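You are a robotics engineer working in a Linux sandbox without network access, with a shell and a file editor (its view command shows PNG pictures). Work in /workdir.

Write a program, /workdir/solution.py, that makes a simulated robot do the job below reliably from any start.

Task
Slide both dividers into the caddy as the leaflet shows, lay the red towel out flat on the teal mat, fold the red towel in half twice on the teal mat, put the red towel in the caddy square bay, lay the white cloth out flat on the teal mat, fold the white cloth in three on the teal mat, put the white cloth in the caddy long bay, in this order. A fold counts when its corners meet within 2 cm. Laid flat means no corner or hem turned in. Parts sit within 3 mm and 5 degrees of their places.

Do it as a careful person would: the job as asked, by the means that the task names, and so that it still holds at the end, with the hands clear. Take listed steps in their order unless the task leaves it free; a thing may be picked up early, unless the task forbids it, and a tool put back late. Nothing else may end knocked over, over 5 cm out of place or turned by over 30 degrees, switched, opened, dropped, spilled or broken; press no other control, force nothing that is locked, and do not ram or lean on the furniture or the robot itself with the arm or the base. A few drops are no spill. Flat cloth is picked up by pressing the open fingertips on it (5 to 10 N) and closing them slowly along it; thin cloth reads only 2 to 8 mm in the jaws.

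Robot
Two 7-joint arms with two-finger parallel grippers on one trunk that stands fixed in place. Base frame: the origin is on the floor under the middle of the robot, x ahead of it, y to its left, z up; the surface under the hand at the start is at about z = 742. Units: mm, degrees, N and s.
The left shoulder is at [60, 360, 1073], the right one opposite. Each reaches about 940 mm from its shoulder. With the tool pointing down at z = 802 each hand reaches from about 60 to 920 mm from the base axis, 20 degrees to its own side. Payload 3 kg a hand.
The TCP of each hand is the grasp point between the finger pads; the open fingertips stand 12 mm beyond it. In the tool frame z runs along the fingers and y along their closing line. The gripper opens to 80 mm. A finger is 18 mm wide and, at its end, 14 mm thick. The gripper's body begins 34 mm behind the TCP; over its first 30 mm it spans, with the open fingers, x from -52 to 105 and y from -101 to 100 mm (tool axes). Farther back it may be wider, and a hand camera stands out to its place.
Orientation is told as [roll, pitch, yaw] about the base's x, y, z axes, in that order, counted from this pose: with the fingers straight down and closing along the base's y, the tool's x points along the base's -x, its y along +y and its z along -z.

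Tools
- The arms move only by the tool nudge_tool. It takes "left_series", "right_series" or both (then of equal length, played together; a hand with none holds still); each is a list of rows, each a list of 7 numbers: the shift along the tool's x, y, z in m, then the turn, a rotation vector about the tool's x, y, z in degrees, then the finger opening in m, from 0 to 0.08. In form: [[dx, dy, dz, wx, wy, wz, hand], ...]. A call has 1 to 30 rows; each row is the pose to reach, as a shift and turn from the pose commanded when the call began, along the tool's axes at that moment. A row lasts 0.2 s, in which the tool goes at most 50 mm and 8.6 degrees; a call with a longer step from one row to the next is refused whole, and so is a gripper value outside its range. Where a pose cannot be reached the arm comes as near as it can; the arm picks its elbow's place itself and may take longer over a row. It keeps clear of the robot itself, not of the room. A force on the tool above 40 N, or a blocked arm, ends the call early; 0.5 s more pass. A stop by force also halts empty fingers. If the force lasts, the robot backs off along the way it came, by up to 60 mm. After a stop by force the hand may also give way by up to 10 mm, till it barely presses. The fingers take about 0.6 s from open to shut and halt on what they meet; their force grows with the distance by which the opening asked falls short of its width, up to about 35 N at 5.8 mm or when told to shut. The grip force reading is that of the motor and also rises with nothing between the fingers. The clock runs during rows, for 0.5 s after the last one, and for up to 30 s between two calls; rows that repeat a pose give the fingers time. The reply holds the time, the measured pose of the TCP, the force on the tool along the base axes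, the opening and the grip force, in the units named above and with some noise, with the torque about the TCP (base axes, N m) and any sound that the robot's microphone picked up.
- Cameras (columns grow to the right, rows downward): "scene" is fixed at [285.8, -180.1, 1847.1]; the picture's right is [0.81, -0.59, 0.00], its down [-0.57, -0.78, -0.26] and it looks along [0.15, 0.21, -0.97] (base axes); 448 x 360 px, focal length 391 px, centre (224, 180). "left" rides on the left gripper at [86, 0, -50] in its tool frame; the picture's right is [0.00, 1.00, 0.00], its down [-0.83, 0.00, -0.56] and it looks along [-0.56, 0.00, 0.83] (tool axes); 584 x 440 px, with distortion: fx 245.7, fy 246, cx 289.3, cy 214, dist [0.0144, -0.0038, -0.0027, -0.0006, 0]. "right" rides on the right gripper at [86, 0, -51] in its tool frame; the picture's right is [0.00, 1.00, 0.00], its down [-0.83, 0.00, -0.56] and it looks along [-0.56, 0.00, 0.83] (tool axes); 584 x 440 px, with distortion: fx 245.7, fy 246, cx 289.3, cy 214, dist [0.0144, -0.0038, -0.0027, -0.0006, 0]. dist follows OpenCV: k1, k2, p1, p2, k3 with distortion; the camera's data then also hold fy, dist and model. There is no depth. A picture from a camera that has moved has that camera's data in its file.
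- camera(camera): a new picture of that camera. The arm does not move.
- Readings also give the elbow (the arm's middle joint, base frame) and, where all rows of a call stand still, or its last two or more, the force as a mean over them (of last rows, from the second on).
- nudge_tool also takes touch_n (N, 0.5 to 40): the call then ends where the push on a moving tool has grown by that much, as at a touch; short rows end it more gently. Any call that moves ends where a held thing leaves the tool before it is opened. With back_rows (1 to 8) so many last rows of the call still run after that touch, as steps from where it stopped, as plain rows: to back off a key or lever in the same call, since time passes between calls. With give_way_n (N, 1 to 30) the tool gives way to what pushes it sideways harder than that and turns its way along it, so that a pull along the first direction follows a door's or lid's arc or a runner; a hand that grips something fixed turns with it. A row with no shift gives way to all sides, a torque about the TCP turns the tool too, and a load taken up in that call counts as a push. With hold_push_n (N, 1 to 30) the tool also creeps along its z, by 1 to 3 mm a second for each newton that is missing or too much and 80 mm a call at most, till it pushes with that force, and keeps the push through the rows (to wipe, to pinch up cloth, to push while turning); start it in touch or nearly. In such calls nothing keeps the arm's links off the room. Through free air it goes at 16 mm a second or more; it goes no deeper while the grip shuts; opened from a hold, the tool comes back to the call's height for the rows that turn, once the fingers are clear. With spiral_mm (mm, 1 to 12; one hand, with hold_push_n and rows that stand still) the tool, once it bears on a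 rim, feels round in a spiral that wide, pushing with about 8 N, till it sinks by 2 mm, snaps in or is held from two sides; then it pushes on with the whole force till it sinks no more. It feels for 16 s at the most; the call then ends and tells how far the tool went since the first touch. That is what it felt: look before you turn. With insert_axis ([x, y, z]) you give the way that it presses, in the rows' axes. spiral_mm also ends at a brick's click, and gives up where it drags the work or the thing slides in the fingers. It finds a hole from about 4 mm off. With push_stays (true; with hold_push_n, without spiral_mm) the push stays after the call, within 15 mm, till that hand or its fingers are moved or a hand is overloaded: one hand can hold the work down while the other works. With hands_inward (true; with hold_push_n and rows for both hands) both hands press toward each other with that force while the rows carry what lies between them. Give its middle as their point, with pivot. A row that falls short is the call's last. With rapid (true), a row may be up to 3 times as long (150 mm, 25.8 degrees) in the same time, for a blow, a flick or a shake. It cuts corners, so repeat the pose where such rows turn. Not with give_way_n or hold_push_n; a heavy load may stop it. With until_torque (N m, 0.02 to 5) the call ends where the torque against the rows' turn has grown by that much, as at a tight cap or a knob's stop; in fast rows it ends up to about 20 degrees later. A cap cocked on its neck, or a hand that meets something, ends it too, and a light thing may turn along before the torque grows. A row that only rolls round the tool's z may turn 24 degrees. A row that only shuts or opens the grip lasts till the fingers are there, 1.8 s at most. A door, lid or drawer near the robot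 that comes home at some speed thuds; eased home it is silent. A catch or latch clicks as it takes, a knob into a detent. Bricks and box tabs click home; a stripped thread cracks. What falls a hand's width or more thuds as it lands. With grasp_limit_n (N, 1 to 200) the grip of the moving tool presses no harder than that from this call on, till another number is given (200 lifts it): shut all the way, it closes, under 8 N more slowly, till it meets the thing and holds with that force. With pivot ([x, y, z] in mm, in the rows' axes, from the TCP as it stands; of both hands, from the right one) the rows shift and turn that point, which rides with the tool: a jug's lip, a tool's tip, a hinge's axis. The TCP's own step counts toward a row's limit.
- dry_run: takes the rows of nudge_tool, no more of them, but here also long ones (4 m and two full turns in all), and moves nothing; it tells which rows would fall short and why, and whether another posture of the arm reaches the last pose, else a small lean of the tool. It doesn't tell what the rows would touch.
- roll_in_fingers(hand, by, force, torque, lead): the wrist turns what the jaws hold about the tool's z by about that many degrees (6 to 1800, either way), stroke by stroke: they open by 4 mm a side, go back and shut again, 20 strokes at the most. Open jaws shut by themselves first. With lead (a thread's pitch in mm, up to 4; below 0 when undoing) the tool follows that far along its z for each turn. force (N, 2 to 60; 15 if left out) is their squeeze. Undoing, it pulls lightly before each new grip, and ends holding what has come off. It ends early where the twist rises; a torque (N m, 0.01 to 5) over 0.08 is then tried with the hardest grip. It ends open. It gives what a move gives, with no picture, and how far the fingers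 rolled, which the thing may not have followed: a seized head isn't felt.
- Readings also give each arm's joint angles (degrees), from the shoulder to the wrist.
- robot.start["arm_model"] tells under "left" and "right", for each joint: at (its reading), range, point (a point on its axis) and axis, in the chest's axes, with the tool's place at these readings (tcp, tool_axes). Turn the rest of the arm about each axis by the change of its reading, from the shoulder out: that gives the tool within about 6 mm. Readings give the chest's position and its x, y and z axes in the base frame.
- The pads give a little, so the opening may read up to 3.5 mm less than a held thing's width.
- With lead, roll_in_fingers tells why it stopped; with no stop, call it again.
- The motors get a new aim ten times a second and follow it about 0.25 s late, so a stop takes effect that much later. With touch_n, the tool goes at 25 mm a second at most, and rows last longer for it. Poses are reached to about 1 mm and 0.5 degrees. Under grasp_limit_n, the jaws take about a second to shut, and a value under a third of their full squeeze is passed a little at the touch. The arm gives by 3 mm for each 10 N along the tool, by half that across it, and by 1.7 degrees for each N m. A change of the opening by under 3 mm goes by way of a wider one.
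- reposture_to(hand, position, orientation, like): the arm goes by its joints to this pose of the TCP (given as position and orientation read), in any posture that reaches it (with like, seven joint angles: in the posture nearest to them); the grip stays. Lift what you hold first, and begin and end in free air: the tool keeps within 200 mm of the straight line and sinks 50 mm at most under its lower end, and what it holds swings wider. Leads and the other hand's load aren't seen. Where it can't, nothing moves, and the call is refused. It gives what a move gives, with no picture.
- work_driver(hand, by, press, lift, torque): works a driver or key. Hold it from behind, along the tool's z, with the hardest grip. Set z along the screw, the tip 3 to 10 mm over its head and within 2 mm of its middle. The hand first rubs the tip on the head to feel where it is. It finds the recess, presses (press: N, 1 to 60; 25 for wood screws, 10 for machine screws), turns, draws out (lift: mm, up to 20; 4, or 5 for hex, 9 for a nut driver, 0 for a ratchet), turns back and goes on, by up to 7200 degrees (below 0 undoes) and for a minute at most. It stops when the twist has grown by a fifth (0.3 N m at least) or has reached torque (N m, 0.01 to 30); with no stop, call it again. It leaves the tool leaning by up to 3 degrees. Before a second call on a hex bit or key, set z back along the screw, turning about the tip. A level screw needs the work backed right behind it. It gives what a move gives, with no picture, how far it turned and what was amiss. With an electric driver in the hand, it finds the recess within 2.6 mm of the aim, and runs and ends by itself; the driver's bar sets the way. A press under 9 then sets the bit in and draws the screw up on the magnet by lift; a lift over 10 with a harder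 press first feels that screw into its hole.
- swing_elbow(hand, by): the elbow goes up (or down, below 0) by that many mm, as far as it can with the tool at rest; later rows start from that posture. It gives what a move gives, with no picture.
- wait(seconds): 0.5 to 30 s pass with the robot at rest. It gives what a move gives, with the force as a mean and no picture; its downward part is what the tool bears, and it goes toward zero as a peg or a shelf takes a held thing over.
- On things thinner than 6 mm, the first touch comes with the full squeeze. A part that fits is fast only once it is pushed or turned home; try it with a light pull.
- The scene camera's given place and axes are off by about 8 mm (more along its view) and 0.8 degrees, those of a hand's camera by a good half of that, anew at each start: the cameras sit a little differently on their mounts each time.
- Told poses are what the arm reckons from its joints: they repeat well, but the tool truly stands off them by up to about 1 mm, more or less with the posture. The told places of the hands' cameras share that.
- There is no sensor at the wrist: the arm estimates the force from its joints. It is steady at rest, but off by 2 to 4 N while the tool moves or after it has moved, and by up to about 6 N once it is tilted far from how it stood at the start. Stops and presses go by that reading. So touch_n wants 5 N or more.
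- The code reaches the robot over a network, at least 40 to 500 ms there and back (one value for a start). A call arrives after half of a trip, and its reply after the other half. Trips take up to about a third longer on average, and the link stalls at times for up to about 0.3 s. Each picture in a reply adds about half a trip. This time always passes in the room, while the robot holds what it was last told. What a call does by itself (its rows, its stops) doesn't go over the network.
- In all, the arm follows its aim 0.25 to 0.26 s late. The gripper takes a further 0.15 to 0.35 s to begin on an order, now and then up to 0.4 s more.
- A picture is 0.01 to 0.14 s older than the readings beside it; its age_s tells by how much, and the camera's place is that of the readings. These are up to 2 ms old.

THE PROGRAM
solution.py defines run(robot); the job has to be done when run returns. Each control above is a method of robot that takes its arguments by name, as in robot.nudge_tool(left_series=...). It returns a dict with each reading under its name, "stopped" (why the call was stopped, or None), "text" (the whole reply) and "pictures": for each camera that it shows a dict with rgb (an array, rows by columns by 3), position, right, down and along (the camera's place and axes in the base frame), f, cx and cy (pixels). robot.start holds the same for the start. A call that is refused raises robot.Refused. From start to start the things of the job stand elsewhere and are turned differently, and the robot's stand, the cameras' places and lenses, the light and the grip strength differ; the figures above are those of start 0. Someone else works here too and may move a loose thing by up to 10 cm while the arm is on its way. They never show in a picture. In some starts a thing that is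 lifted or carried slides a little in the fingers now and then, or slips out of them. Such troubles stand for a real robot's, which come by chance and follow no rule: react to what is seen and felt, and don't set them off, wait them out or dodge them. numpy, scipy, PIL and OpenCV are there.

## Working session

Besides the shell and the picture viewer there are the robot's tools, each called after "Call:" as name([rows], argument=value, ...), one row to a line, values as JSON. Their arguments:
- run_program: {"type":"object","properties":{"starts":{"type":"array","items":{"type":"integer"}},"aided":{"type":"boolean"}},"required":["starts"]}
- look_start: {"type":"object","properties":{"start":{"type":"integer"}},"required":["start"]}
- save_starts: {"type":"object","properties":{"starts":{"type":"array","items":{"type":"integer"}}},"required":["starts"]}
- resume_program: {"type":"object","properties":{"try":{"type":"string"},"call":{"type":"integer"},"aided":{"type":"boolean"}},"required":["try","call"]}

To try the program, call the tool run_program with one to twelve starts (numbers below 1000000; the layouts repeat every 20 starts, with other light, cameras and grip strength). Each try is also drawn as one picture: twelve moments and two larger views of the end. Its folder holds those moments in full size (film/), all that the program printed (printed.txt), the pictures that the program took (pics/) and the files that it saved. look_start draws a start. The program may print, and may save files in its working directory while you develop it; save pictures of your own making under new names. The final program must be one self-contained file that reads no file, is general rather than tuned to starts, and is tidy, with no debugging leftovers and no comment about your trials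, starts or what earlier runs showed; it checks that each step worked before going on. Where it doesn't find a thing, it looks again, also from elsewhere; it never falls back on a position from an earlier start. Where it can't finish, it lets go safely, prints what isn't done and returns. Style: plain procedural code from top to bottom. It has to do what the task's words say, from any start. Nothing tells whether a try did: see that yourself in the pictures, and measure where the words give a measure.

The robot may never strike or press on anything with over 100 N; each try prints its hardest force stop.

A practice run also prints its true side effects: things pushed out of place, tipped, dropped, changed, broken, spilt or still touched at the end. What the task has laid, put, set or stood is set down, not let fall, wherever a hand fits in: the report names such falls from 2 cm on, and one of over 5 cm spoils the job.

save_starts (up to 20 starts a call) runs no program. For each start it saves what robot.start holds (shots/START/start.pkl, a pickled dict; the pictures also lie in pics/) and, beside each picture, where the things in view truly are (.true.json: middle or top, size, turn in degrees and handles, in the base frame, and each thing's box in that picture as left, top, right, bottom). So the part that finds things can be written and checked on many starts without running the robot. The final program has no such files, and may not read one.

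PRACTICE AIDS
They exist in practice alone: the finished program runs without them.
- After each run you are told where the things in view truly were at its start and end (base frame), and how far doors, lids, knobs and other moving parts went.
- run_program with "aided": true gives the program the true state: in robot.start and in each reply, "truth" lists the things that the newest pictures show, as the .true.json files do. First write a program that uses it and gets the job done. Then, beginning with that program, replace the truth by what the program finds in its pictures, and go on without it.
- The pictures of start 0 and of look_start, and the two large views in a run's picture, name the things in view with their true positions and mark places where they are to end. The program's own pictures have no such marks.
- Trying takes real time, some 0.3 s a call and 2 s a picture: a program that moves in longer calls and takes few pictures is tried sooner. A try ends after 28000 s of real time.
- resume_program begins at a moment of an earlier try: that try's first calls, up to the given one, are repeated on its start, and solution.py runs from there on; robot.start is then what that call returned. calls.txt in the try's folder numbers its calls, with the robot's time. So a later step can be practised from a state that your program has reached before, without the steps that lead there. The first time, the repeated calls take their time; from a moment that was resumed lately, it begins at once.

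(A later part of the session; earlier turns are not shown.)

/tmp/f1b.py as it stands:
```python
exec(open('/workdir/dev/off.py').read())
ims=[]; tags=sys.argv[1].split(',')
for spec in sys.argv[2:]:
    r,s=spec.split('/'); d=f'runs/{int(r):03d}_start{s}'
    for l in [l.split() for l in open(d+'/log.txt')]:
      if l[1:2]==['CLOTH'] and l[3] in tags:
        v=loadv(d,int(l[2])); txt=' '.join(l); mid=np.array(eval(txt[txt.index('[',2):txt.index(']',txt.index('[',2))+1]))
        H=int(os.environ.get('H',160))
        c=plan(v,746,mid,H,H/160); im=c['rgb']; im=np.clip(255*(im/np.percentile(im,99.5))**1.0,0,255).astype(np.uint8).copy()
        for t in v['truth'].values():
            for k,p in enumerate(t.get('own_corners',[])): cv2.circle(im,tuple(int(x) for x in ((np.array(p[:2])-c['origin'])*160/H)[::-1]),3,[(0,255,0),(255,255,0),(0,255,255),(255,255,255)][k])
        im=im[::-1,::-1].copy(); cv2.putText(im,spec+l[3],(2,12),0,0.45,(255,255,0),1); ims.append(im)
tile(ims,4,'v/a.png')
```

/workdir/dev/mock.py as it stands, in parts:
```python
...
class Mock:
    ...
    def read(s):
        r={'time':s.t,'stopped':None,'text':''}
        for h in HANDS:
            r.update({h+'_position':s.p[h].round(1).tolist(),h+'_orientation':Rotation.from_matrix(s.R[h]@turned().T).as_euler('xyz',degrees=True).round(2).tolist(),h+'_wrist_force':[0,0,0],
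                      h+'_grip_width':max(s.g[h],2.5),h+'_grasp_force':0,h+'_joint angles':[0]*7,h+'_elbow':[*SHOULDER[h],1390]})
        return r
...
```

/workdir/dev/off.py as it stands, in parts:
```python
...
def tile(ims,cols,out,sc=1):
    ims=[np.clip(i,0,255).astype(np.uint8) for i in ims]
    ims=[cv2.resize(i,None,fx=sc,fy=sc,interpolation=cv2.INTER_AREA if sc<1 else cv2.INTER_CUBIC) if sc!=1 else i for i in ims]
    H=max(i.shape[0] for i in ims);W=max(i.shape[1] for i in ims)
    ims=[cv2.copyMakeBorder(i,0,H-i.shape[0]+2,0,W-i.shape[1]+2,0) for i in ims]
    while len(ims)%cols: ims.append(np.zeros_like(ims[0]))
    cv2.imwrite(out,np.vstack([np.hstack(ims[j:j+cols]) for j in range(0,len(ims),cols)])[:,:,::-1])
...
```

Call:
run_program(starts=[0,1,2,3,4,5,6,8,9,10,13,16], aided=true)

```text
start 0: the program ran to its end; ended at 287 s after 118 calls; force stops 0; side effects: wipe towel is still touched; picture: runs/050_start0/film.png
truly, at the start (base frame, mm): long divider middle [510.0, 476.0, 769.0], turned -90.0 degrees; short divider middle [510.0, 417.0, 769.0], turned -90.0 degrees; red towel middle [449.0, 309.0, 756.0], its own corners [[382.0, 377.0, 753.0], [386.0, 242.0, 742.0], [508.0, 230.0, 749.0], [533.0, 359.0, 741.0]], 31% lying open; teal mat top [525.0, 40.0, 742.0], turned -90.0 degrees; caddy square bay top [457.0, -232.0, 744.0], turned -90.0 degrees; white cloth middle [624.0, 300.0, 755.0], its own corners [[575.0, 381.0, 741.0], [577.0, 242.0, 741.0], [705.0, 211.0, 741.0], [681.0, 391.0, 741.0]], 36% lying open; caddy long bay top [510.0, -382.0, 744.0], turned -90.0 degrees; caddy middle [510.0, -295.0, 760.0], turned -90.0 degrees; leaflet middle [883.0, -29.0, 873.0], turned -98.0 degrees
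truly, at the end (base frame, mm): long divider middle [510.0, 476.0, 769.0], turned -90.0 degrees; short divider middle [510.0, 417.0, 769.0], turned -90.0 degrees; red towel middle [424.0, 125.0, 751.0], its own corners [[376.0, 188.0, 743.0], [388.0, 185.0, 750.0], [369.0, 195.0, 746.0], [374.0, 186.0, 745.0]], 21% lying open; teal mat top [525.0, 40.0, 742.0], turned -90.0 degrees; caddy square bay top [457.0, -232.0, 744.0], turned -90.0 degrees; white cloth middle [624.0, 300.0, 755.0], its own corners [[575.0, 381.0, 741.0], [577.0, 242.0, 741.0], [705.0, 211.0, 741.0], [681.0, 391.0, 741.0]], 36% lying open; caddy long bay top [510.0, -382.0, 744.0], turned -90.0 degrees; caddy middle [510.0, -295.0, 760.0], turned -90.0 degrees; leaflet middle [883.0, -29.0, 873.0], turned -98.0 degrees
FAILED cap

start 1: the program ran to its end; ended at 275 s after 109 calls; force stops 0; side effects: wipe towel is still touched; picture: runs/050_start1/film.png
truly, at the start (base frame, mm): long divider middle [510.0, 476.0, 769.0], turned -90.0 degrees; short divider middle [510.0, 417.0, 769.0], turned -90.0 degrees; red towel middle [449.0, 310.0, 756.0], its own corners [[382.0, 377.0, 753.0], [386.0, 243.0, 742.0], [508.0, 230.0, 749.0], [533.0, 359.0, 741.0]], 31% lying open; teal mat top [525.0, 40.0, 742.0], turned -90.0 degrees; caddy square bay top [458.0, -232.0, 744.0], turned -90.0 degrees; white cloth middle [624.0, 300.0, 755.0], its own corners [[575.0, 381.0, 741.0], [577.0, 242.0, 741.0], [705.0, 212.0, 741.0], [681.0, 391.0, 741.0]], 36% lying open; caddy long bay top [510.0, -382.0, 744.0], turned -90.0 degrees; caddy middle [510.0, -295.0, 760.0], turned -90.0 degrees; leaflet middle [869.0, -161.0, 873.0], turned -82.0 degrees; stock carton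 middle [915.0, 500.0, 795.0], turned -94.0 degrees
truly, at the end (base frame, mm): long divider middle [510.0, 476.0, 769.0], turned -90.0 degrees; short divider middle [510.0, 417.0, 769.0], turned -90.0 degrees; red towel middle [471.0, 120.0, 866.0], its own corners [[454.0, 177.0, 804.0], [456.0, 166.0, 806.0], [456.0, 170.0, 803.0], [459.0, 170.0, 809.0]], 9% lying open; teal mat top [525.0, 40.0, 742.0], turned -90.0 degrees; caddy square bay top [458.0, -232.0, 744.0], turned -90.0 degrees; white cloth middle [624.0, 300.0, 755.0], its own corners [[575.0, 381.0, 741.0], [577.0, 242.0, 741.0], [705.0, 212.0, 741.0], [681.0, 391.0, 741.0]], 36% lying open; caddy long bay top [510.0, -382.0, 744.0], turned -90.0 degrees; caddy middle [510.0, -295.0, 760.0], turned -90.0 degrees
FAILED cap

start 2: the program ran to its end; ended at 275 s after 123 calls; force stops 0; side effects: wipe towel is still touched; picture: runs/050_start2/film.png
truly, at the start (base frame, mm): long divider middle [510.0, 476.0, 769.0], turned -90.0 degrees; short divider middle [510.0, 417.0, 769.0], turned -90.0 degrees; red towel middle [449.0, 310.0, 756.0], its own corners [[382.0, 377.0, 753.0], [386.0, 243.0, 742.0], [508.0, 230.0, 749.0], [533.0, 359.0, 741.0]], 31% lying open; teal mat top [525.0, 40.0, 742.0], turned -90.0 degrees; caddy square bay top [458.0, -232.0, 744.0], turned -90.0 degrees; white cloth middle [624.0, 300.0, 755.0], its own corners [[575.0, 381.0, 741.0], [577.0, 242.0, 741.0], [705.0, 212.0, 741.0], [681.0, 391.0, 741.0]], 36% lying open; caddy long bay top [510.0, -382.0, 744.0], turned -90.0 degrees; caddy middle [510.0, -295.0, 760.0], turned -90.0 degrees
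truly, at the end (base frame, mm): long divider middle [510.0, 476.0, 769.0], turned -90.0 degrees; short divider middle [510.0, 417.0, 769.0], turned -90.0 degrees; red towel middle [438.0, -232.0, 754.0], its own corners [[365.0, -184.0, 751.0], [376.0, -188.0, 754.0], [381.0, -168.0, 748.0], [383.0, -174.0, 747.0]], 23% lying open; teal mat top [525.0, 40.0, 742.0], turned -90.0 degrees; caddy square bay top [458.0, -232.0, 744.0], turned -90.0 degrees; white cloth middle [624.0, 300.0, 755.0], its own corners [[575.0, 381.0, 741.0], [577.0, 242.0, 741.0], [705.0, 212.0, 741.0], [681.0, 391.0, 741.0]], 36% lying open; caddy long bay top [510.0, -382.0, 744.0], turned -90.0 degrees; caddy middle [510.0, -295.0, 760.0], turned -90.0 degrees; leaflet middle [861.0, 28.0, 873.0], turned -104.0 degrees
FAILED cap

start 3: the program ran to its end; ended at 273 s after 127 calls; force stops 0; side effects: none; picture: runs/050_start3/film.png
truly, at the start (base frame, mm): long divider middle [510.0, 476.0, 769.0], turned -90.0 degrees; short divider middle [510.0, 417.0, 769.0], turned -90.0 degrees; red towel middle [449.0, 309.0, 756.0], its own corners [[382.0, 377.0, 753.0], [386.0, 242.0, 742.0], [508.0, 230.0, 749.0], [533.0, 359.0, 741.0]], 31% lying open; teal mat top [525.0, 40.0, 742.0], turned -90.0 degrees; caddy square bay top [457.0, -232.0, 744.0], turned -90.0 degrees; white cloth middle [624.0, 300.0, 755.0], its own corners [[575.0, 381.0, 741.0], [577.0, 242.0, 741.0], [705.0, 211.0, 741.0], [681.0, 391.0, 741.0]], 36% lying open; caddy long bay top [510.0, -382.0, 744.0], turned -90.0 degrees; caddy middle [510.0, -295.0, 760.0], turned -90.0 degrees; leaflet middle [865.0, 2.0, 873.0], turned -102.0 degrees; stock carton middle [915.0,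 500.0, 795.0], turned -94.0 degrees
truly, at the end (base frame, mm): long divider middle [510.0, 476.0, 769.0], turned -90.0 degrees; short divider middle [510.0, 417.0, 769.0], turned -90.0 degrees; red towel middle [435.0, 61.0, 745.0], its own corners [[374.0, 193.0, 745.0], [375.0, -67.0, 743.0], [375.0, -61.0, 754.0], [380.0, 191.0, 756.0]], 53% lying open; teal mat top [525.0, 40.0, 742.0], turned -90.0 degrees; caddy square bay top [457.0, -232.0, 744.0], turned -90.0 degrees; white cloth middle [624.0, 300.0, 755.0], its own corners [[575.0, 381.0, 741.0], [577.0, 242.0, 741.0], [705.0, 211.0, 741.0], [681.0, 391.0, 741.0]], 36% lying open; caddy long bay top [510.0, -382.0, 744.0], turned -90.0 degrees; caddy middle [510.0, -295.0, 760.0], turned -90.0 degrees; leaflet middle [865.0, 2.0, 873.0], turned -102.0 degrees
FAILED cap

start 4: the program ran to its end; ended at 273 s after 116 calls; force stops 0; side effects: wipe towel is still touched; picture: runs/050_start4/film.png
truly, at the start (base frame, mm): long divider middle [510.0, 476.0, 769.0], turned -90.0 degrees; short divider middle [510.0, 417.0, 769.0], turned -90.0 degrees; red towel middle [449.0, 310.0, 756.0], its own corners [[382.0, 377.0, 753.0], [386.0, 243.0, 742.0], [508.0, 230.0, 749.0], [533.0, 359.0, 741.0]], 31% lying open; teal mat top [525.0, 40.0, 742.0], turned -90.0 degrees; caddy square bay top [458.0, -232.0, 744.0], turned -90.0 degrees; white cloth middle [624.0, 300.0, 755.0], its own corners [[575.0, 381.0, 741.0], [577.0, 242.0, 741.0], [705.0, 212.0, 741.0], [681.0, 391.0, 741.0]], 36% lying open; caddy long bay top [510.0, -382.0, 744.0], turned -90.0 degrees; caddy middle [510.0, -295.0, 760.0], turned -90.0 degrees
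truly, at the end (base frame, mm): long divider middle [510.0, 476.0, 769.0], turned -90.0 degrees; short divider middle [510.0, 417.0, 769.0], turned -90.0 degrees; red towel middle [412.0, 138.0, 750.0], its own corners [[367.0, 206.0, 744.0], [358.0, 184.0, 754.0], [340.0, 185.0, 756.0], [347.0, 190.0, 743.0]], 22% lying open; teal mat top [525.0, 40.0, 742.0], turned -90.0 degrees; caddy square bay top [458.0, -232.0, 744.0], turned -90.0 degrees; white cloth middle [624.0, 300.0, 755.0], its own corners [[575.0, 381.0, 741.0], [577.0, 242.0, 741.0], [705.0, 212.0, 741.0], [681.0, 391.0, 741.0]], 36% lying open; caddy long bay top [510.0, -382.0, 744.0], turned -90.0 degrees; caddy middle [510.0, -295.0, 760.0], turned -90.0 degrees
FAILED cap

start 5: the program ran to its end; ended at 285 s after 124 calls; force stops 0; side effects: wipe towel is still touched; picture: runs/050_start5/film.png
truly, at the start (base frame, mm): long divider middle [510.0, 476.0, 769.0], turned -90.0 degrees; short divider middle [510.0, 417.0, 769.0], turned -90.0 degrees; red towel middle [449.0, 310.0, 756.0], its own corners [[382.0, 377.0, 753.0], [386.0, 243.0, 742.0], [508.0, 230.0, 749.0], [533.0, 359.0, 741.0]], 31% lying open; teal mat top [525.0, 40.0, 742.0], turned -90.0 degrees; caddy square bay top [458.0, -232.0, 744.0], turned -90.0 degrees; white cloth middle [624.0, 300.0, 755.0], its own corners [[575.0, 381.0, 741.0], [577.0, 242.0, 741.0], [705.0, 212.0, 741.0], [681.0, 391.0, 741.0]], 36% lying open; caddy long bay top [510.0, -382.0, 744.0], turned -90.0 degrees; caddy middle [510.0, -295.0, 760.0], turned -90.0 degrees; leaflet middle [880.0, 42.0, 873.0], turned -87.0 degrees
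truly, at the end (base frame, mm): long divider middle [510.0, 476.0, 769.0], turned -90.0 degrees; short divider middle [510.0, 417.0, 769.0], turned -90.0 degrees; red towel middle [429.0, 130.0, 750.0], its own corners [[381.0, 191.0, 743.0], [374.0, 182.0, 752.0], [382.0, 196.0, 746.0], [382.0, 200.0, 745.0]], 20% lying open; teal mat top [525.0, 40.0, 742.0], turned -90.0 degrees; caddy square bay top [458.0, -232.0, 744.0], turned -90.0 degrees; white cloth middle [624.0, 300.0, 755.0], its own corners [[575.0, 381.0, 741.0], [577.0, 242.0, 741.0], [705.0, 212.0, 741.0], [681.0, 391.0, 741.0]], 36% lying open; caddy long bay top [510.0, -382.0, 744.0], turned -90.0 degrees; caddy middle [510.0, -295.0, 760.0], turned -90.0 degrees; leaflet middle [880.0, 42.0, 873.0], turned -87.0 degrees
FAILED cap

start 6: the program ran to its end; ended at 258 s after 118 calls; force stops 0; side effects: wipe towel is still touched; picture: runs/050_start6/film.png
truly, at the start (base frame, mm): long divider middle [510.0, 476.0, 769.0], turned -90.0 degrees; short divider middle [510.0, 417.0, 769.0], turned -90.0 degrees; red towel middle [449.0, 309.0, 756.0], its own corners [[382.0, 377.0, 753.0], [386.0, 242.0, 742.0], [508.0, 230.0, 749.0], [533.0, 359.0, 741.0]], 31% lying open; teal mat top [525.0, 40.0, 742.0], turned -90.0 degrees; caddy square bay top [457.0, -232.0, 744.0], turned -90.0 degrees; white cloth middle [624.0, 300.0, 755.0], its own corners [[575.0, 381.0, 741.0], [577.0, 242.0, 741.0], [705.0, 211.0, 741.0], [681.0, 391.0, 741.0]], 36% lying open; caddy long bay top [510.0, -382.0, 744.0], turned -90.0 degrees; leaflet middle [825.0, 55.0, 873.0], turned -90.0 degrees; caddy middle [510.0, -295.0, 760.0], turned -90.0 degrees
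truly, at the end (base frame, mm): long divider middle [510.0, 476.0, 769.0], turned -90.0 degrees; short divider middle [510.0, 417.0, 769.0], turned -90.0 degrees; red towel middle [340.0, -230.0, 870.0], its own corners [[323.0, -169.0, 803.0], [317.0, -171.0, 825.0], [341.0, -171.0, 839.0], [328.0, -169.0, 822.0]], 13% lying open; teal mat top [525.0, 40.0, 742.0], turned -90.0 degrees; caddy square bay top [457.0, -232.0, 744.0], turned -90.0 degrees; white cloth middle [624.0, 300.0, 755.0], its own corners [[575.0, 381.0, 741.0], [577.0, 242.0, 741.0], [705.0, 211.0, 741.0], [681.0, 391.0, 741.0]], 36% lying open; caddy middle [510.0, -295.0, 760.0], turned -90.0 degrees
FAILED cap

start 8: the program ran to its end; ended at 283 s after 121 calls; force stops 0; side effects: none; picture: runs/050_start8/film.png
truly, at the start (base frame, mm): long divider middle [510.0, 476.0, 769.0], turned -90.0 degrees; short divider middle [510.0, 417.0, 769.0], turned -90.0 degrees; red towel middle [449.0, 310.0, 756.0], its own corners [[382.0, 377.0, 753.0], [386.0, 243.0, 742.0], [508.0, 230.0, 749.0], [533.0, 359.0, 741.0]], 31% lying open; teal mat top [525.0, 40.0, 742.0], turned -90.0 degrees; caddy square bay top [458.0, -232.0, 744.0], turned -90.0 degrees; white cloth middle [624.0, 300.0, 755.0], its own corners [[575.0, 381.0, 741.0], [577.0, 242.0, 741.0], [705.0, 212.0, 741.0], [681.0, 391.0, 741.0]], 36% lying open; caddy long bay top [510.0, -382.0, 744.0], turned -90.0 degrees; caddy middle [510.0, -295.0, 760.0], turned -90.0 degrees
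truly, at the end (base frame, mm): long divider middle [510.0, 476.0, 769.0], turned -90.0 degrees; short divider middle [510.0, 417.0, 769.0], turned -90.0 degrees; red towel middle [429.0, 124.0, 750.0], its own corners [[371.0, 186.0, 748.0], [374.0, 176.0, 760.0], [391.0, 180.0, 747.0], [368.0, 179.0, 758.0]], 26% lying open; teal mat top [525.0, 40.0, 742.0], turned -90.0 degrees; caddy square bay top [458.0, -232.0, 744.0], turned -90.0 degrees; white cloth middle [624.0, 300.0, 755.0], its own corners [[575.0, 381.0, 741.0], [577.0, 242.0, 741.0], [705.0, 212.0, 741.0], [681.0, 391.0, 741.0]], 36% lying open; caddy long bay top [510.0, -382.0, 744.0], turned -90.0 degrees; caddy middle [510.0, -295.0, 760.0], turned -90.0 degrees; leaflet middle [836.0, -9.0, 873.0], turned -96.0 degrees
FAILED cap

start 9: the program ran to its end; ended at 286 s after 128 calls; force stops 0; side effects: wipe towel is still touched; picture: runs/050_start9/film.png
truly, at the start (base frame, mm): long divider middle [510.0, 476.0, 769.0], turned -90.0 degrees; short divider middle [510.0, 417.0, 769.0], turned -90.0 degrees; red towel middle [449.0, 309.0, 756.0], its own corners [[382.0, 377.0, 753.0], [386.0, 242.0, 742.0], [508.0, 230.0, 749.0], [533.0, 359.0, 741.0]], 31% lying open; teal mat top [525.0, 40.0, 742.0], turned -90.0 degrees; caddy square bay top [457.0, -232.0, 744.0], turned -90.0 degrees; white cloth middle [624.0, 300.0, 755.0], its own corners [[575.0, 381.0, 741.0], [577.0, 242.0, 741.0], [705.0, 211.0, 741.0], [681.0, 391.0, 741.0]], 36% lying open; caddy long bay top [510.0, -382.0, 744.0], turned -90.0 degrees; leaflet middle [867.0, -61.0, 873.0], turned -94.0 degrees; caddy middle [510.0, -295.0, 760.0], turned -90.0 degrees
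truly, at the end (base frame, mm): long divider middle [510.0, 476.0, 769.0], turned -90.0 degrees; short divider middle [510.0, 417.0, 769.0], turned -90.0 degrees; red towel middle [340.0, -230.0, 873.0], its own corners [[336.0, -164.0, 814.0], [307.0, -188.0, 845.0], [334.0, -176.0, 826.0], [324.0, -175.0, 810.0]], 14% lying open; teal mat top [525.0, 40.0, 742.0], turned -90.0 degrees; caddy square bay top [457.0, -232.0, 744.0], turned -90.0 degrees; white cloth middle [624.0, 300.0, 755.0], its own corners [[575.0, 381.0, 741.0], [577.0, 242.0, 741.0], [705.0, 211.0, 741.0], [681.0, 391.0, 741.0]], 36% lying open; caddy long bay top [510.0, -382.0, 744.0], turned -90.0 degrees; caddy middle [510.0, -295.0, 760.0], turned -90.0 degrees
FAILED cap

start 10: the program ran to its end; ended at 298 s after 128 calls; force stops 0; side effects: wipe towel is still touched; picture: runs/050_start10/film.png
truly, at the start (base frame, mm): long divider middle [510.0, 476.0, 769.0], turned -90.0 degrees; short divider middle [510.0, 417.0, 769.0], turned -90.0 degrees; red towel middle [449.0, 309.0, 756.0], its own corners [[382.0, 377.0, 753.0], [386.0, 242.0, 742.0], [508.0, 230.0, 749.0], [533.0, 359.0, 741.0]], 31% lying open; teal mat top [525.0, 40.0, 742.0], turned -90.0 degrees; caddy square bay top [457.0, -232.0, 744.0], turned -90.0 degrees; white cloth middle [624.0, 300.0, 755.0], its own corners [[575.0, 381.0, 741.0], [577.0, 242.0, 741.0], [705.0, 211.0, 741.0], [681.0, 391.0, 741.0]], 36% lying open; caddy long bay top [510.0, -382.0, 744.0], turned -90.0 degrees; caddy middle [510.0, -295.0, 760.0], turned -90.0 degrees; stock carton middle [915.0, 500.0, 795.0], turned -94.0 degrees
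truly, at the end (base frame, mm): long divider middle [510.0, 476.0, 769.0], turned -90.0 degrees; short divider middle [510.0, 417.0, 769.0], turned -90.0 degrees; red towel middle [448.0, 132.0, 860.0], its own corners [[441.0, 173.0, 775.0], [432.0, 190.0, 817.0], [446.0, 203.0, 821.0], [440.0, 196.0, 804.0]], 8% lying open; teal mat top [525.0, 40.0, 742.0], turned -90.0 degrees; caddy square bay top [457.0, -232.0, 744.0], turned -90.0 degrees; white cloth middle [624.0, 300.0, 755.0], its own corners [[575.0, 381.0, 741.0], [577.0, 242.0, 741.0], [705.0, 211.0, 741.0], [681.0, 391.0, 741.0]], 36% lying open; caddy long bay top [510.0, -382.0, 744.0], turned -90.0 degrees; leaflet middle [810.0, -96.0, 873.0], turned -100.0 degrees; caddy middle [510.0, -295.0, 760.0], turned -90.0 degrees
FAILED cap

start 13: the program ran to its end; ended at 270 s after 128 calls; force stops 0; side effects: wipe towel is still touched; picture: runs/050_start13/film.png
truly, at the start (base frame, mm): long divider middle [510.0, 476.0, 769.0], turned -90.0 degrees; short divider middle [510.0, 417.0, 769.0], turned -90.0 degrees; red towel middle [449.0, 310.0, 756.0], its own corners [[382.0, 377.0, 753.0], [386.0, 243.0, 742.0], [508.0, 230.0, 749.0], [533.0, 359.0, 741.0]], 31% lying open; teal mat top [525.0, 40.0, 742.0], turned -90.0 degrees; caddy square bay top [458.0, -232.0, 744.0], turned -90.0 degrees; white cloth middle [624.0, 300.0, 755.0], its own corners [[575.0, 381.0, 741.0], [577.0, 242.0, 741.0], [705.0, 212.0, 741.0], [681.0, 391.0, 741.0]], 36% lying open; caddy long bay top [510.0, -382.0, 744.0], turned -90.0 degrees; leaflet middle [813.0, -125.0, 873.0], turned -96.0 degrees; caddy middle [510.0, -295.0, 760.0], turned -90.0 degrees
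truly, at the end (base frame, mm): long divider middle [510.0, 476.0, 769.0], turned -90.0 degrees; short divider middle [510.0, 417.0, 769.0], turned -90.0 degrees; red towel middle [336.0, -231.0, 887.0], its own corners [[336.0, -175.0, 832.0], [314.0, -179.0, 856.0], [317.0, -166.0, 833.0], [328.0, -188.0, 820.0]], 16% lying open; teal mat top [525.0, 40.0, 742.0], turned -90.0 degrees; caddy square bay top [458.0, -232.0, 744.0], turned -90.0 degrees; white cloth middle [624.0, 300.0, 755.0], its own corners [[575.0, 381.0, 741.0], [577.0, 242.0, 741.0], [705.0, 212.0, 741.0], [681.0, 391.0, 741.0]], 36% lying open; caddy middle [510.0, -295.0, 760.0], turned -90.0 degrees
FAILED cap

start 16: the program ran to its end; ended at 247 s after 112 calls; force stops 1, the hardest at 40 N; side effects: wipe towel is still touched; picture: runs/050_start16/film.png
truly, at the start (base frame, mm): long divider middle [510.0, 476.0, 769.0], turned -90.0 degrees; short divider middle [510.0, 417.0, 769.0], turned -90.0 degrees; red towel middle [449.0, 310.0, 756.0], its own corners [[382.0, 377.0, 753.0], [386.0, 243.0, 742.0], [508.0, 230.0, 749.0], [533.0, 359.0, 741.0]], 31% lying open; teal mat top [525.0, 40.0, 742.0], turned -90.0 degrees; caddy square bay top [458.0, -232.0, 744.0], turned -90.0 degrees; white cloth middle [624.0, 300.0, 755.0], its own corners [[575.0, 381.0, 741.0], [577.0, 242.0, 741.0], [705.0, 212.0, 741.0], [681.0, 391.0, 741.0]], 36% lying open; caddy long bay top [510.0, -382.0, 744.0], turned -90.0 degrees; caddy middle [510.0, -295.0, 760.0], turned -90.0 degrees
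truly, at the end (base frame, mm): long divider middle [510.0, 476.0, 769.0], turned -90.0 degrees; short divider middle [510.0, 417.0, 769.0], turned -90.0 degrees; red towel middle [345.0, -229.0, 875.0], its own corners [[340.0, -165.0, 816.0], [334.0, -174.0, 844.0], [336.0, -157.0, 836.0], [335.0, -164.0, 807.0]], 13% lying open; teal mat top [525.0, 40.0, 742.0], turned -90.0 degrees; caddy square bay top [458.0, -232.0, 744.0], turned -90.0 degrees; white cloth middle [624.0, 300.0, 755.0], its own corners [[575.0, 381.0, 741.0], [577.0, 242.0, 741.0], [705.0, 212.0, 741.0], [681.0, 391.0, 741.0]], 36% lying open; caddy middle [510.0, -295.0, 760.0], turned -90.0 degrees
FAILED cap
```

```bash
cd /workdir; python3 /tmp/seq.py 50 | grep -v "^ VAR.*xxx" | sed -E 's/\}@.*(LAYe)/} \1/' | cut -c1-210; for d in runs/050_start*; do echo $d $(grep shortfall $d/log.txt | awk '{print $3}'); done; python3 - <<'E'
s=open('/tmp/f1b.py').read(); open('/tmp/f1d.py','w').write(s.replace("tile(ims,4,'v/a.png')","tile(ims,6,'v/a.png',0.75)"))
E
H=100 python3 /tmp/f1d.py F2,F3 50/0 50/1 50/2 50/3 50/4 50/5 50/6 50/8 50/9 50/10 50/13 50/16
```

```text
== 0 
 VAR  red {npush: 4.0,nwide: 44.0} LAYe p2.4,2.4 (90.3/97) SMOOTH (95.0/100) p2.4,2.4 
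   F1@232|941 264x130 g18 a46.4 [[375,187,743],[375,-70,743],[370,-67,743],[382,184,757]] pairs 6 16 p3.6 
   F2@264|1092 143x128 g11 a24.8 [[375,187,743],[389,184,756],[368,188,750],[377,186,745]] spread 22 <FAILED cap@286|1195>
== 1 
 VAR  red {npush: 6.0,nwide: 44.0} LAYe p2.3,2.3 (92.9/98) p2.0,2.3 
   F1@215|858 264x131 g8 a47.3 [[405,179,753],[406,-74,753],[404,-59,753],[415,181,748]] pairs 11 15 p3.5 
   F2@246|987 137x129 g10 a24.0 [[405,179,751],[399,177,750],[404,178,752],[415,182,747]] spread 17 p4.3,5.9 <FAILED cap@274|1151>
== 2 
 VAR  red {npush: 4.0,nwide: 16.0} LAYe p2.9,2.5 (90.4/94) SMOOTH (96.3/100) p2.9,2.9 
   F1@208|795 266x137 g13 a49.2 [[378,186,751],[374,-72,743],[379,-68,756],[383,183,757]] pairs 8 14 p3.6 
   F2@236|927 135x128 g10 a23.6 [[378,186,751],[373,179,761],[405,183,745],[380,179,753]] spread 36 p13.3,5.4 <FAILED cap@275|1171>
== 3 
 VAR  red {npush: 6.0,nwide: 16.0} LAYe p2.5,2.5 (91.4/96) SMOOTH (96.9/100) p2.5,2.7 
   F1@265|1133 270x137 g14 a49.3 [[374,193,745],[375,-67,743],[375,-61,754],[380,191,756]] pairs 13 13 <FAILED cap@273|1152>
== 4 
 VAR  red {npush: 4.0,nwide: 44.0,short: 3.0,goff: 6.0} LAYe p2.8,2.0 (92.5/99) SMOOTH (96.4/100) p2.8,2.5 
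   F1@220|931 270x138 g21 a50.4 [[376,208,744],[369,-51,744],[359,-47,743],[361,200,755]] pairs 11 20 p4.5 
   F2@250|1069 148x129 g16 a25.4 [[376,209,744],[365,191,756],[352,192,758],[356,195,746]] spread 33 <FAILED cap@273|1179>
== 5 
 VAR  red {npush: 6.0,nwide: 44.0,short: 3.0,goff: 6.0} LAYe p2.8,2.5 (90.6/99) SMOOTH (95.6/100) p2.8,2.8 
   F1@216|906 266x135 g13 a48.6 [[381,190,746],[373,-69,743],[377,-67,753],[386,187,757]] pairs 11 12 p3.5 
   F2@246|1035 138x136 g14 a25.4 [[381,190,744],[373,162,754],[381,176,750],[380,184,747]] spread 31 
   F3@264|1090 138x135 g18 a24.6 [[381,190,744],[375,182,756],[384,196,748],[384,199,747]] spread 21 <FAILED cap@285|1196>
== 6 
 VAR  red {npush: 4.0,nwide: 16.0,short: 3.0,goff: 6.0} LAYe p2.7,2.7 (93.0/98) p2.4,2.7 
   F1@180|768 266x134 g11 a48.8 [[404,182,750],[409,-75,743],[412,-68,749],[411,181,755]] pairs 9 10 p7.8 
   F2@208|918 141x139 g16 a25.8 [[403,182,749],[397,146,750],[431,161,746],[410,177,753]] spread 37 
   F3@226|980 136x129 g8 a24.2 [[403,182,747],[398,177,756],[435,180,745],[410,179,751]] spread 39 p6.3,7.8 <FAILED cap@258|1164>
== 8 
 VAR  red {npush: 6.0,nwide: 16.0,short: 3.0,goff: 6.0} LAYe p2.7,2.7 (89.7/96) SMOOTH (95.2/100) p2.5,2.7 
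   F1@225|953 266x134 g13 a48.7 [[372,185,750],[378,-70,743],[372,-68,758],[372,179,759]] pairs 11 16 p3.4 
   F2@256|1075 134x133 g12 a24.7 [[372,185,750],[374,162,759],[392,175,747],[369,175,760]] spread 26 
   F3@275|1148 136x130 g14 a23.5 [[371,186,748],[374,176,760],[391,180,747],[368,179,758]] spread 26 <FAILED cap@283|1166>
== 9 
 VAR  red {npush: 4.0,nwide: 44.0,short: 2.0,fshift: 0.0,ch: 9.0} LAYe p2.6,2.6 (89.9/95) SMOOTH (95.7/100) p2.5,2.8 
   F1@209|800 266x134 g17 a48.5 [[374,182,751],[390,-60,743],[380,-73,760],[378,179,758]] pairs 9 24 p3.5 
   F2@237|928 137x133 g13 a25.1 [[374,182,751],[387,144,762],[405,167,746],[377,175,755]] spread 42 
   F3@255|974 132x129 g8 a24.0 [[374,182,750],[387,155,763],[405,171,746],[376,176,753]] spread 33 p4.7,8.5 <FAILED cap@286|1167>
== 10 
 VAR  red {npush: 6.0,nwide: 44.0,short: 2.0,fshift: 0.0,ch: 9.0} LAYe p2.7,2.9 (90.8/97) SMOOTH (95.9/100) p2.3,2.7 
   F1@222|829 267x134 g14 a48.9 [[376,190,751],[378,-68,743],[386,-67,754],[383,186,758]] pairs 11 14 p4.0 
   F2@252|956 135x132 g10 a25.1 [[376,190,749],[376,164,757],[384,180,754],[381,185,752]] spread 27 
   F3@271|1003 135x132 g9 a24.7 [[375,190,745],[376,185,757],[385,196,750],[381,194,749]] spread 16 p6.7,8.4 <FAILED cap@298|1157>
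== 13 
 VAR  red {npush: 4.0,nwide: 16.0,short: 2.0,fshift: 0.0,ch: 9.0} LAYe p3.2,2.8 (89.9/96) SMOOTH (95.6/100) p3.0,2.5 
   F1@196|784 267x141 g17 a51.1 [[376,184,743],[374,-70,743],[353,-63,745],[371,178,754]] pairs 13 22 p3.9 
   F2@223|936 146x136 g15 a26.9 [[376,184,743],[373,158,757],[357,170,763],[363,176,749]] spread 31 
   F3@240|979 147x131 g12 a26.3 [[376,185,743],[374,173,757],[358,182,763],[360,178,743]] spread 27 p6.7,3.9 <FAILED cap@270|1196>
== 16 
 VAR  red {npush: 6.0,nwide: 16.0,short: 2.0,fshift: 0.0,ch: 9.0} LAYe p10.0,4.1 (94.1/100) p3.0,2.6 
   F1@188|855 266x123 g16 a42.8 [[404,201,745],[393,-49,756],[393,-45,757],[395,198,744]] pairs 4 10 p3.3 
   F2@216|1001 139x127 g16 a22.8 [[404,201,744],[406,194,762],[403,197,758],[393,197,743]] spread 23 p5.9,6.3 <STOP stopped in row 2 (left hand): the arm was blocked (hand on someth@238|1085> <FAILED cap@247|11
runs/050_start0 1.4
runs/050_start1 1.7
runs/050_start10 26.5 5.7
runs/050_start13 21.5 5.5
runs/050_start16 -0.4
runs/050_start2 10.6
runs/050_start3
runs/050_start4 9.0
runs/050_start5 28.4 6.8
runs/050_start6 35.5 7.7
runs/050_start8 24.2 10.2
runs/050_start9 17.7 10.9
```

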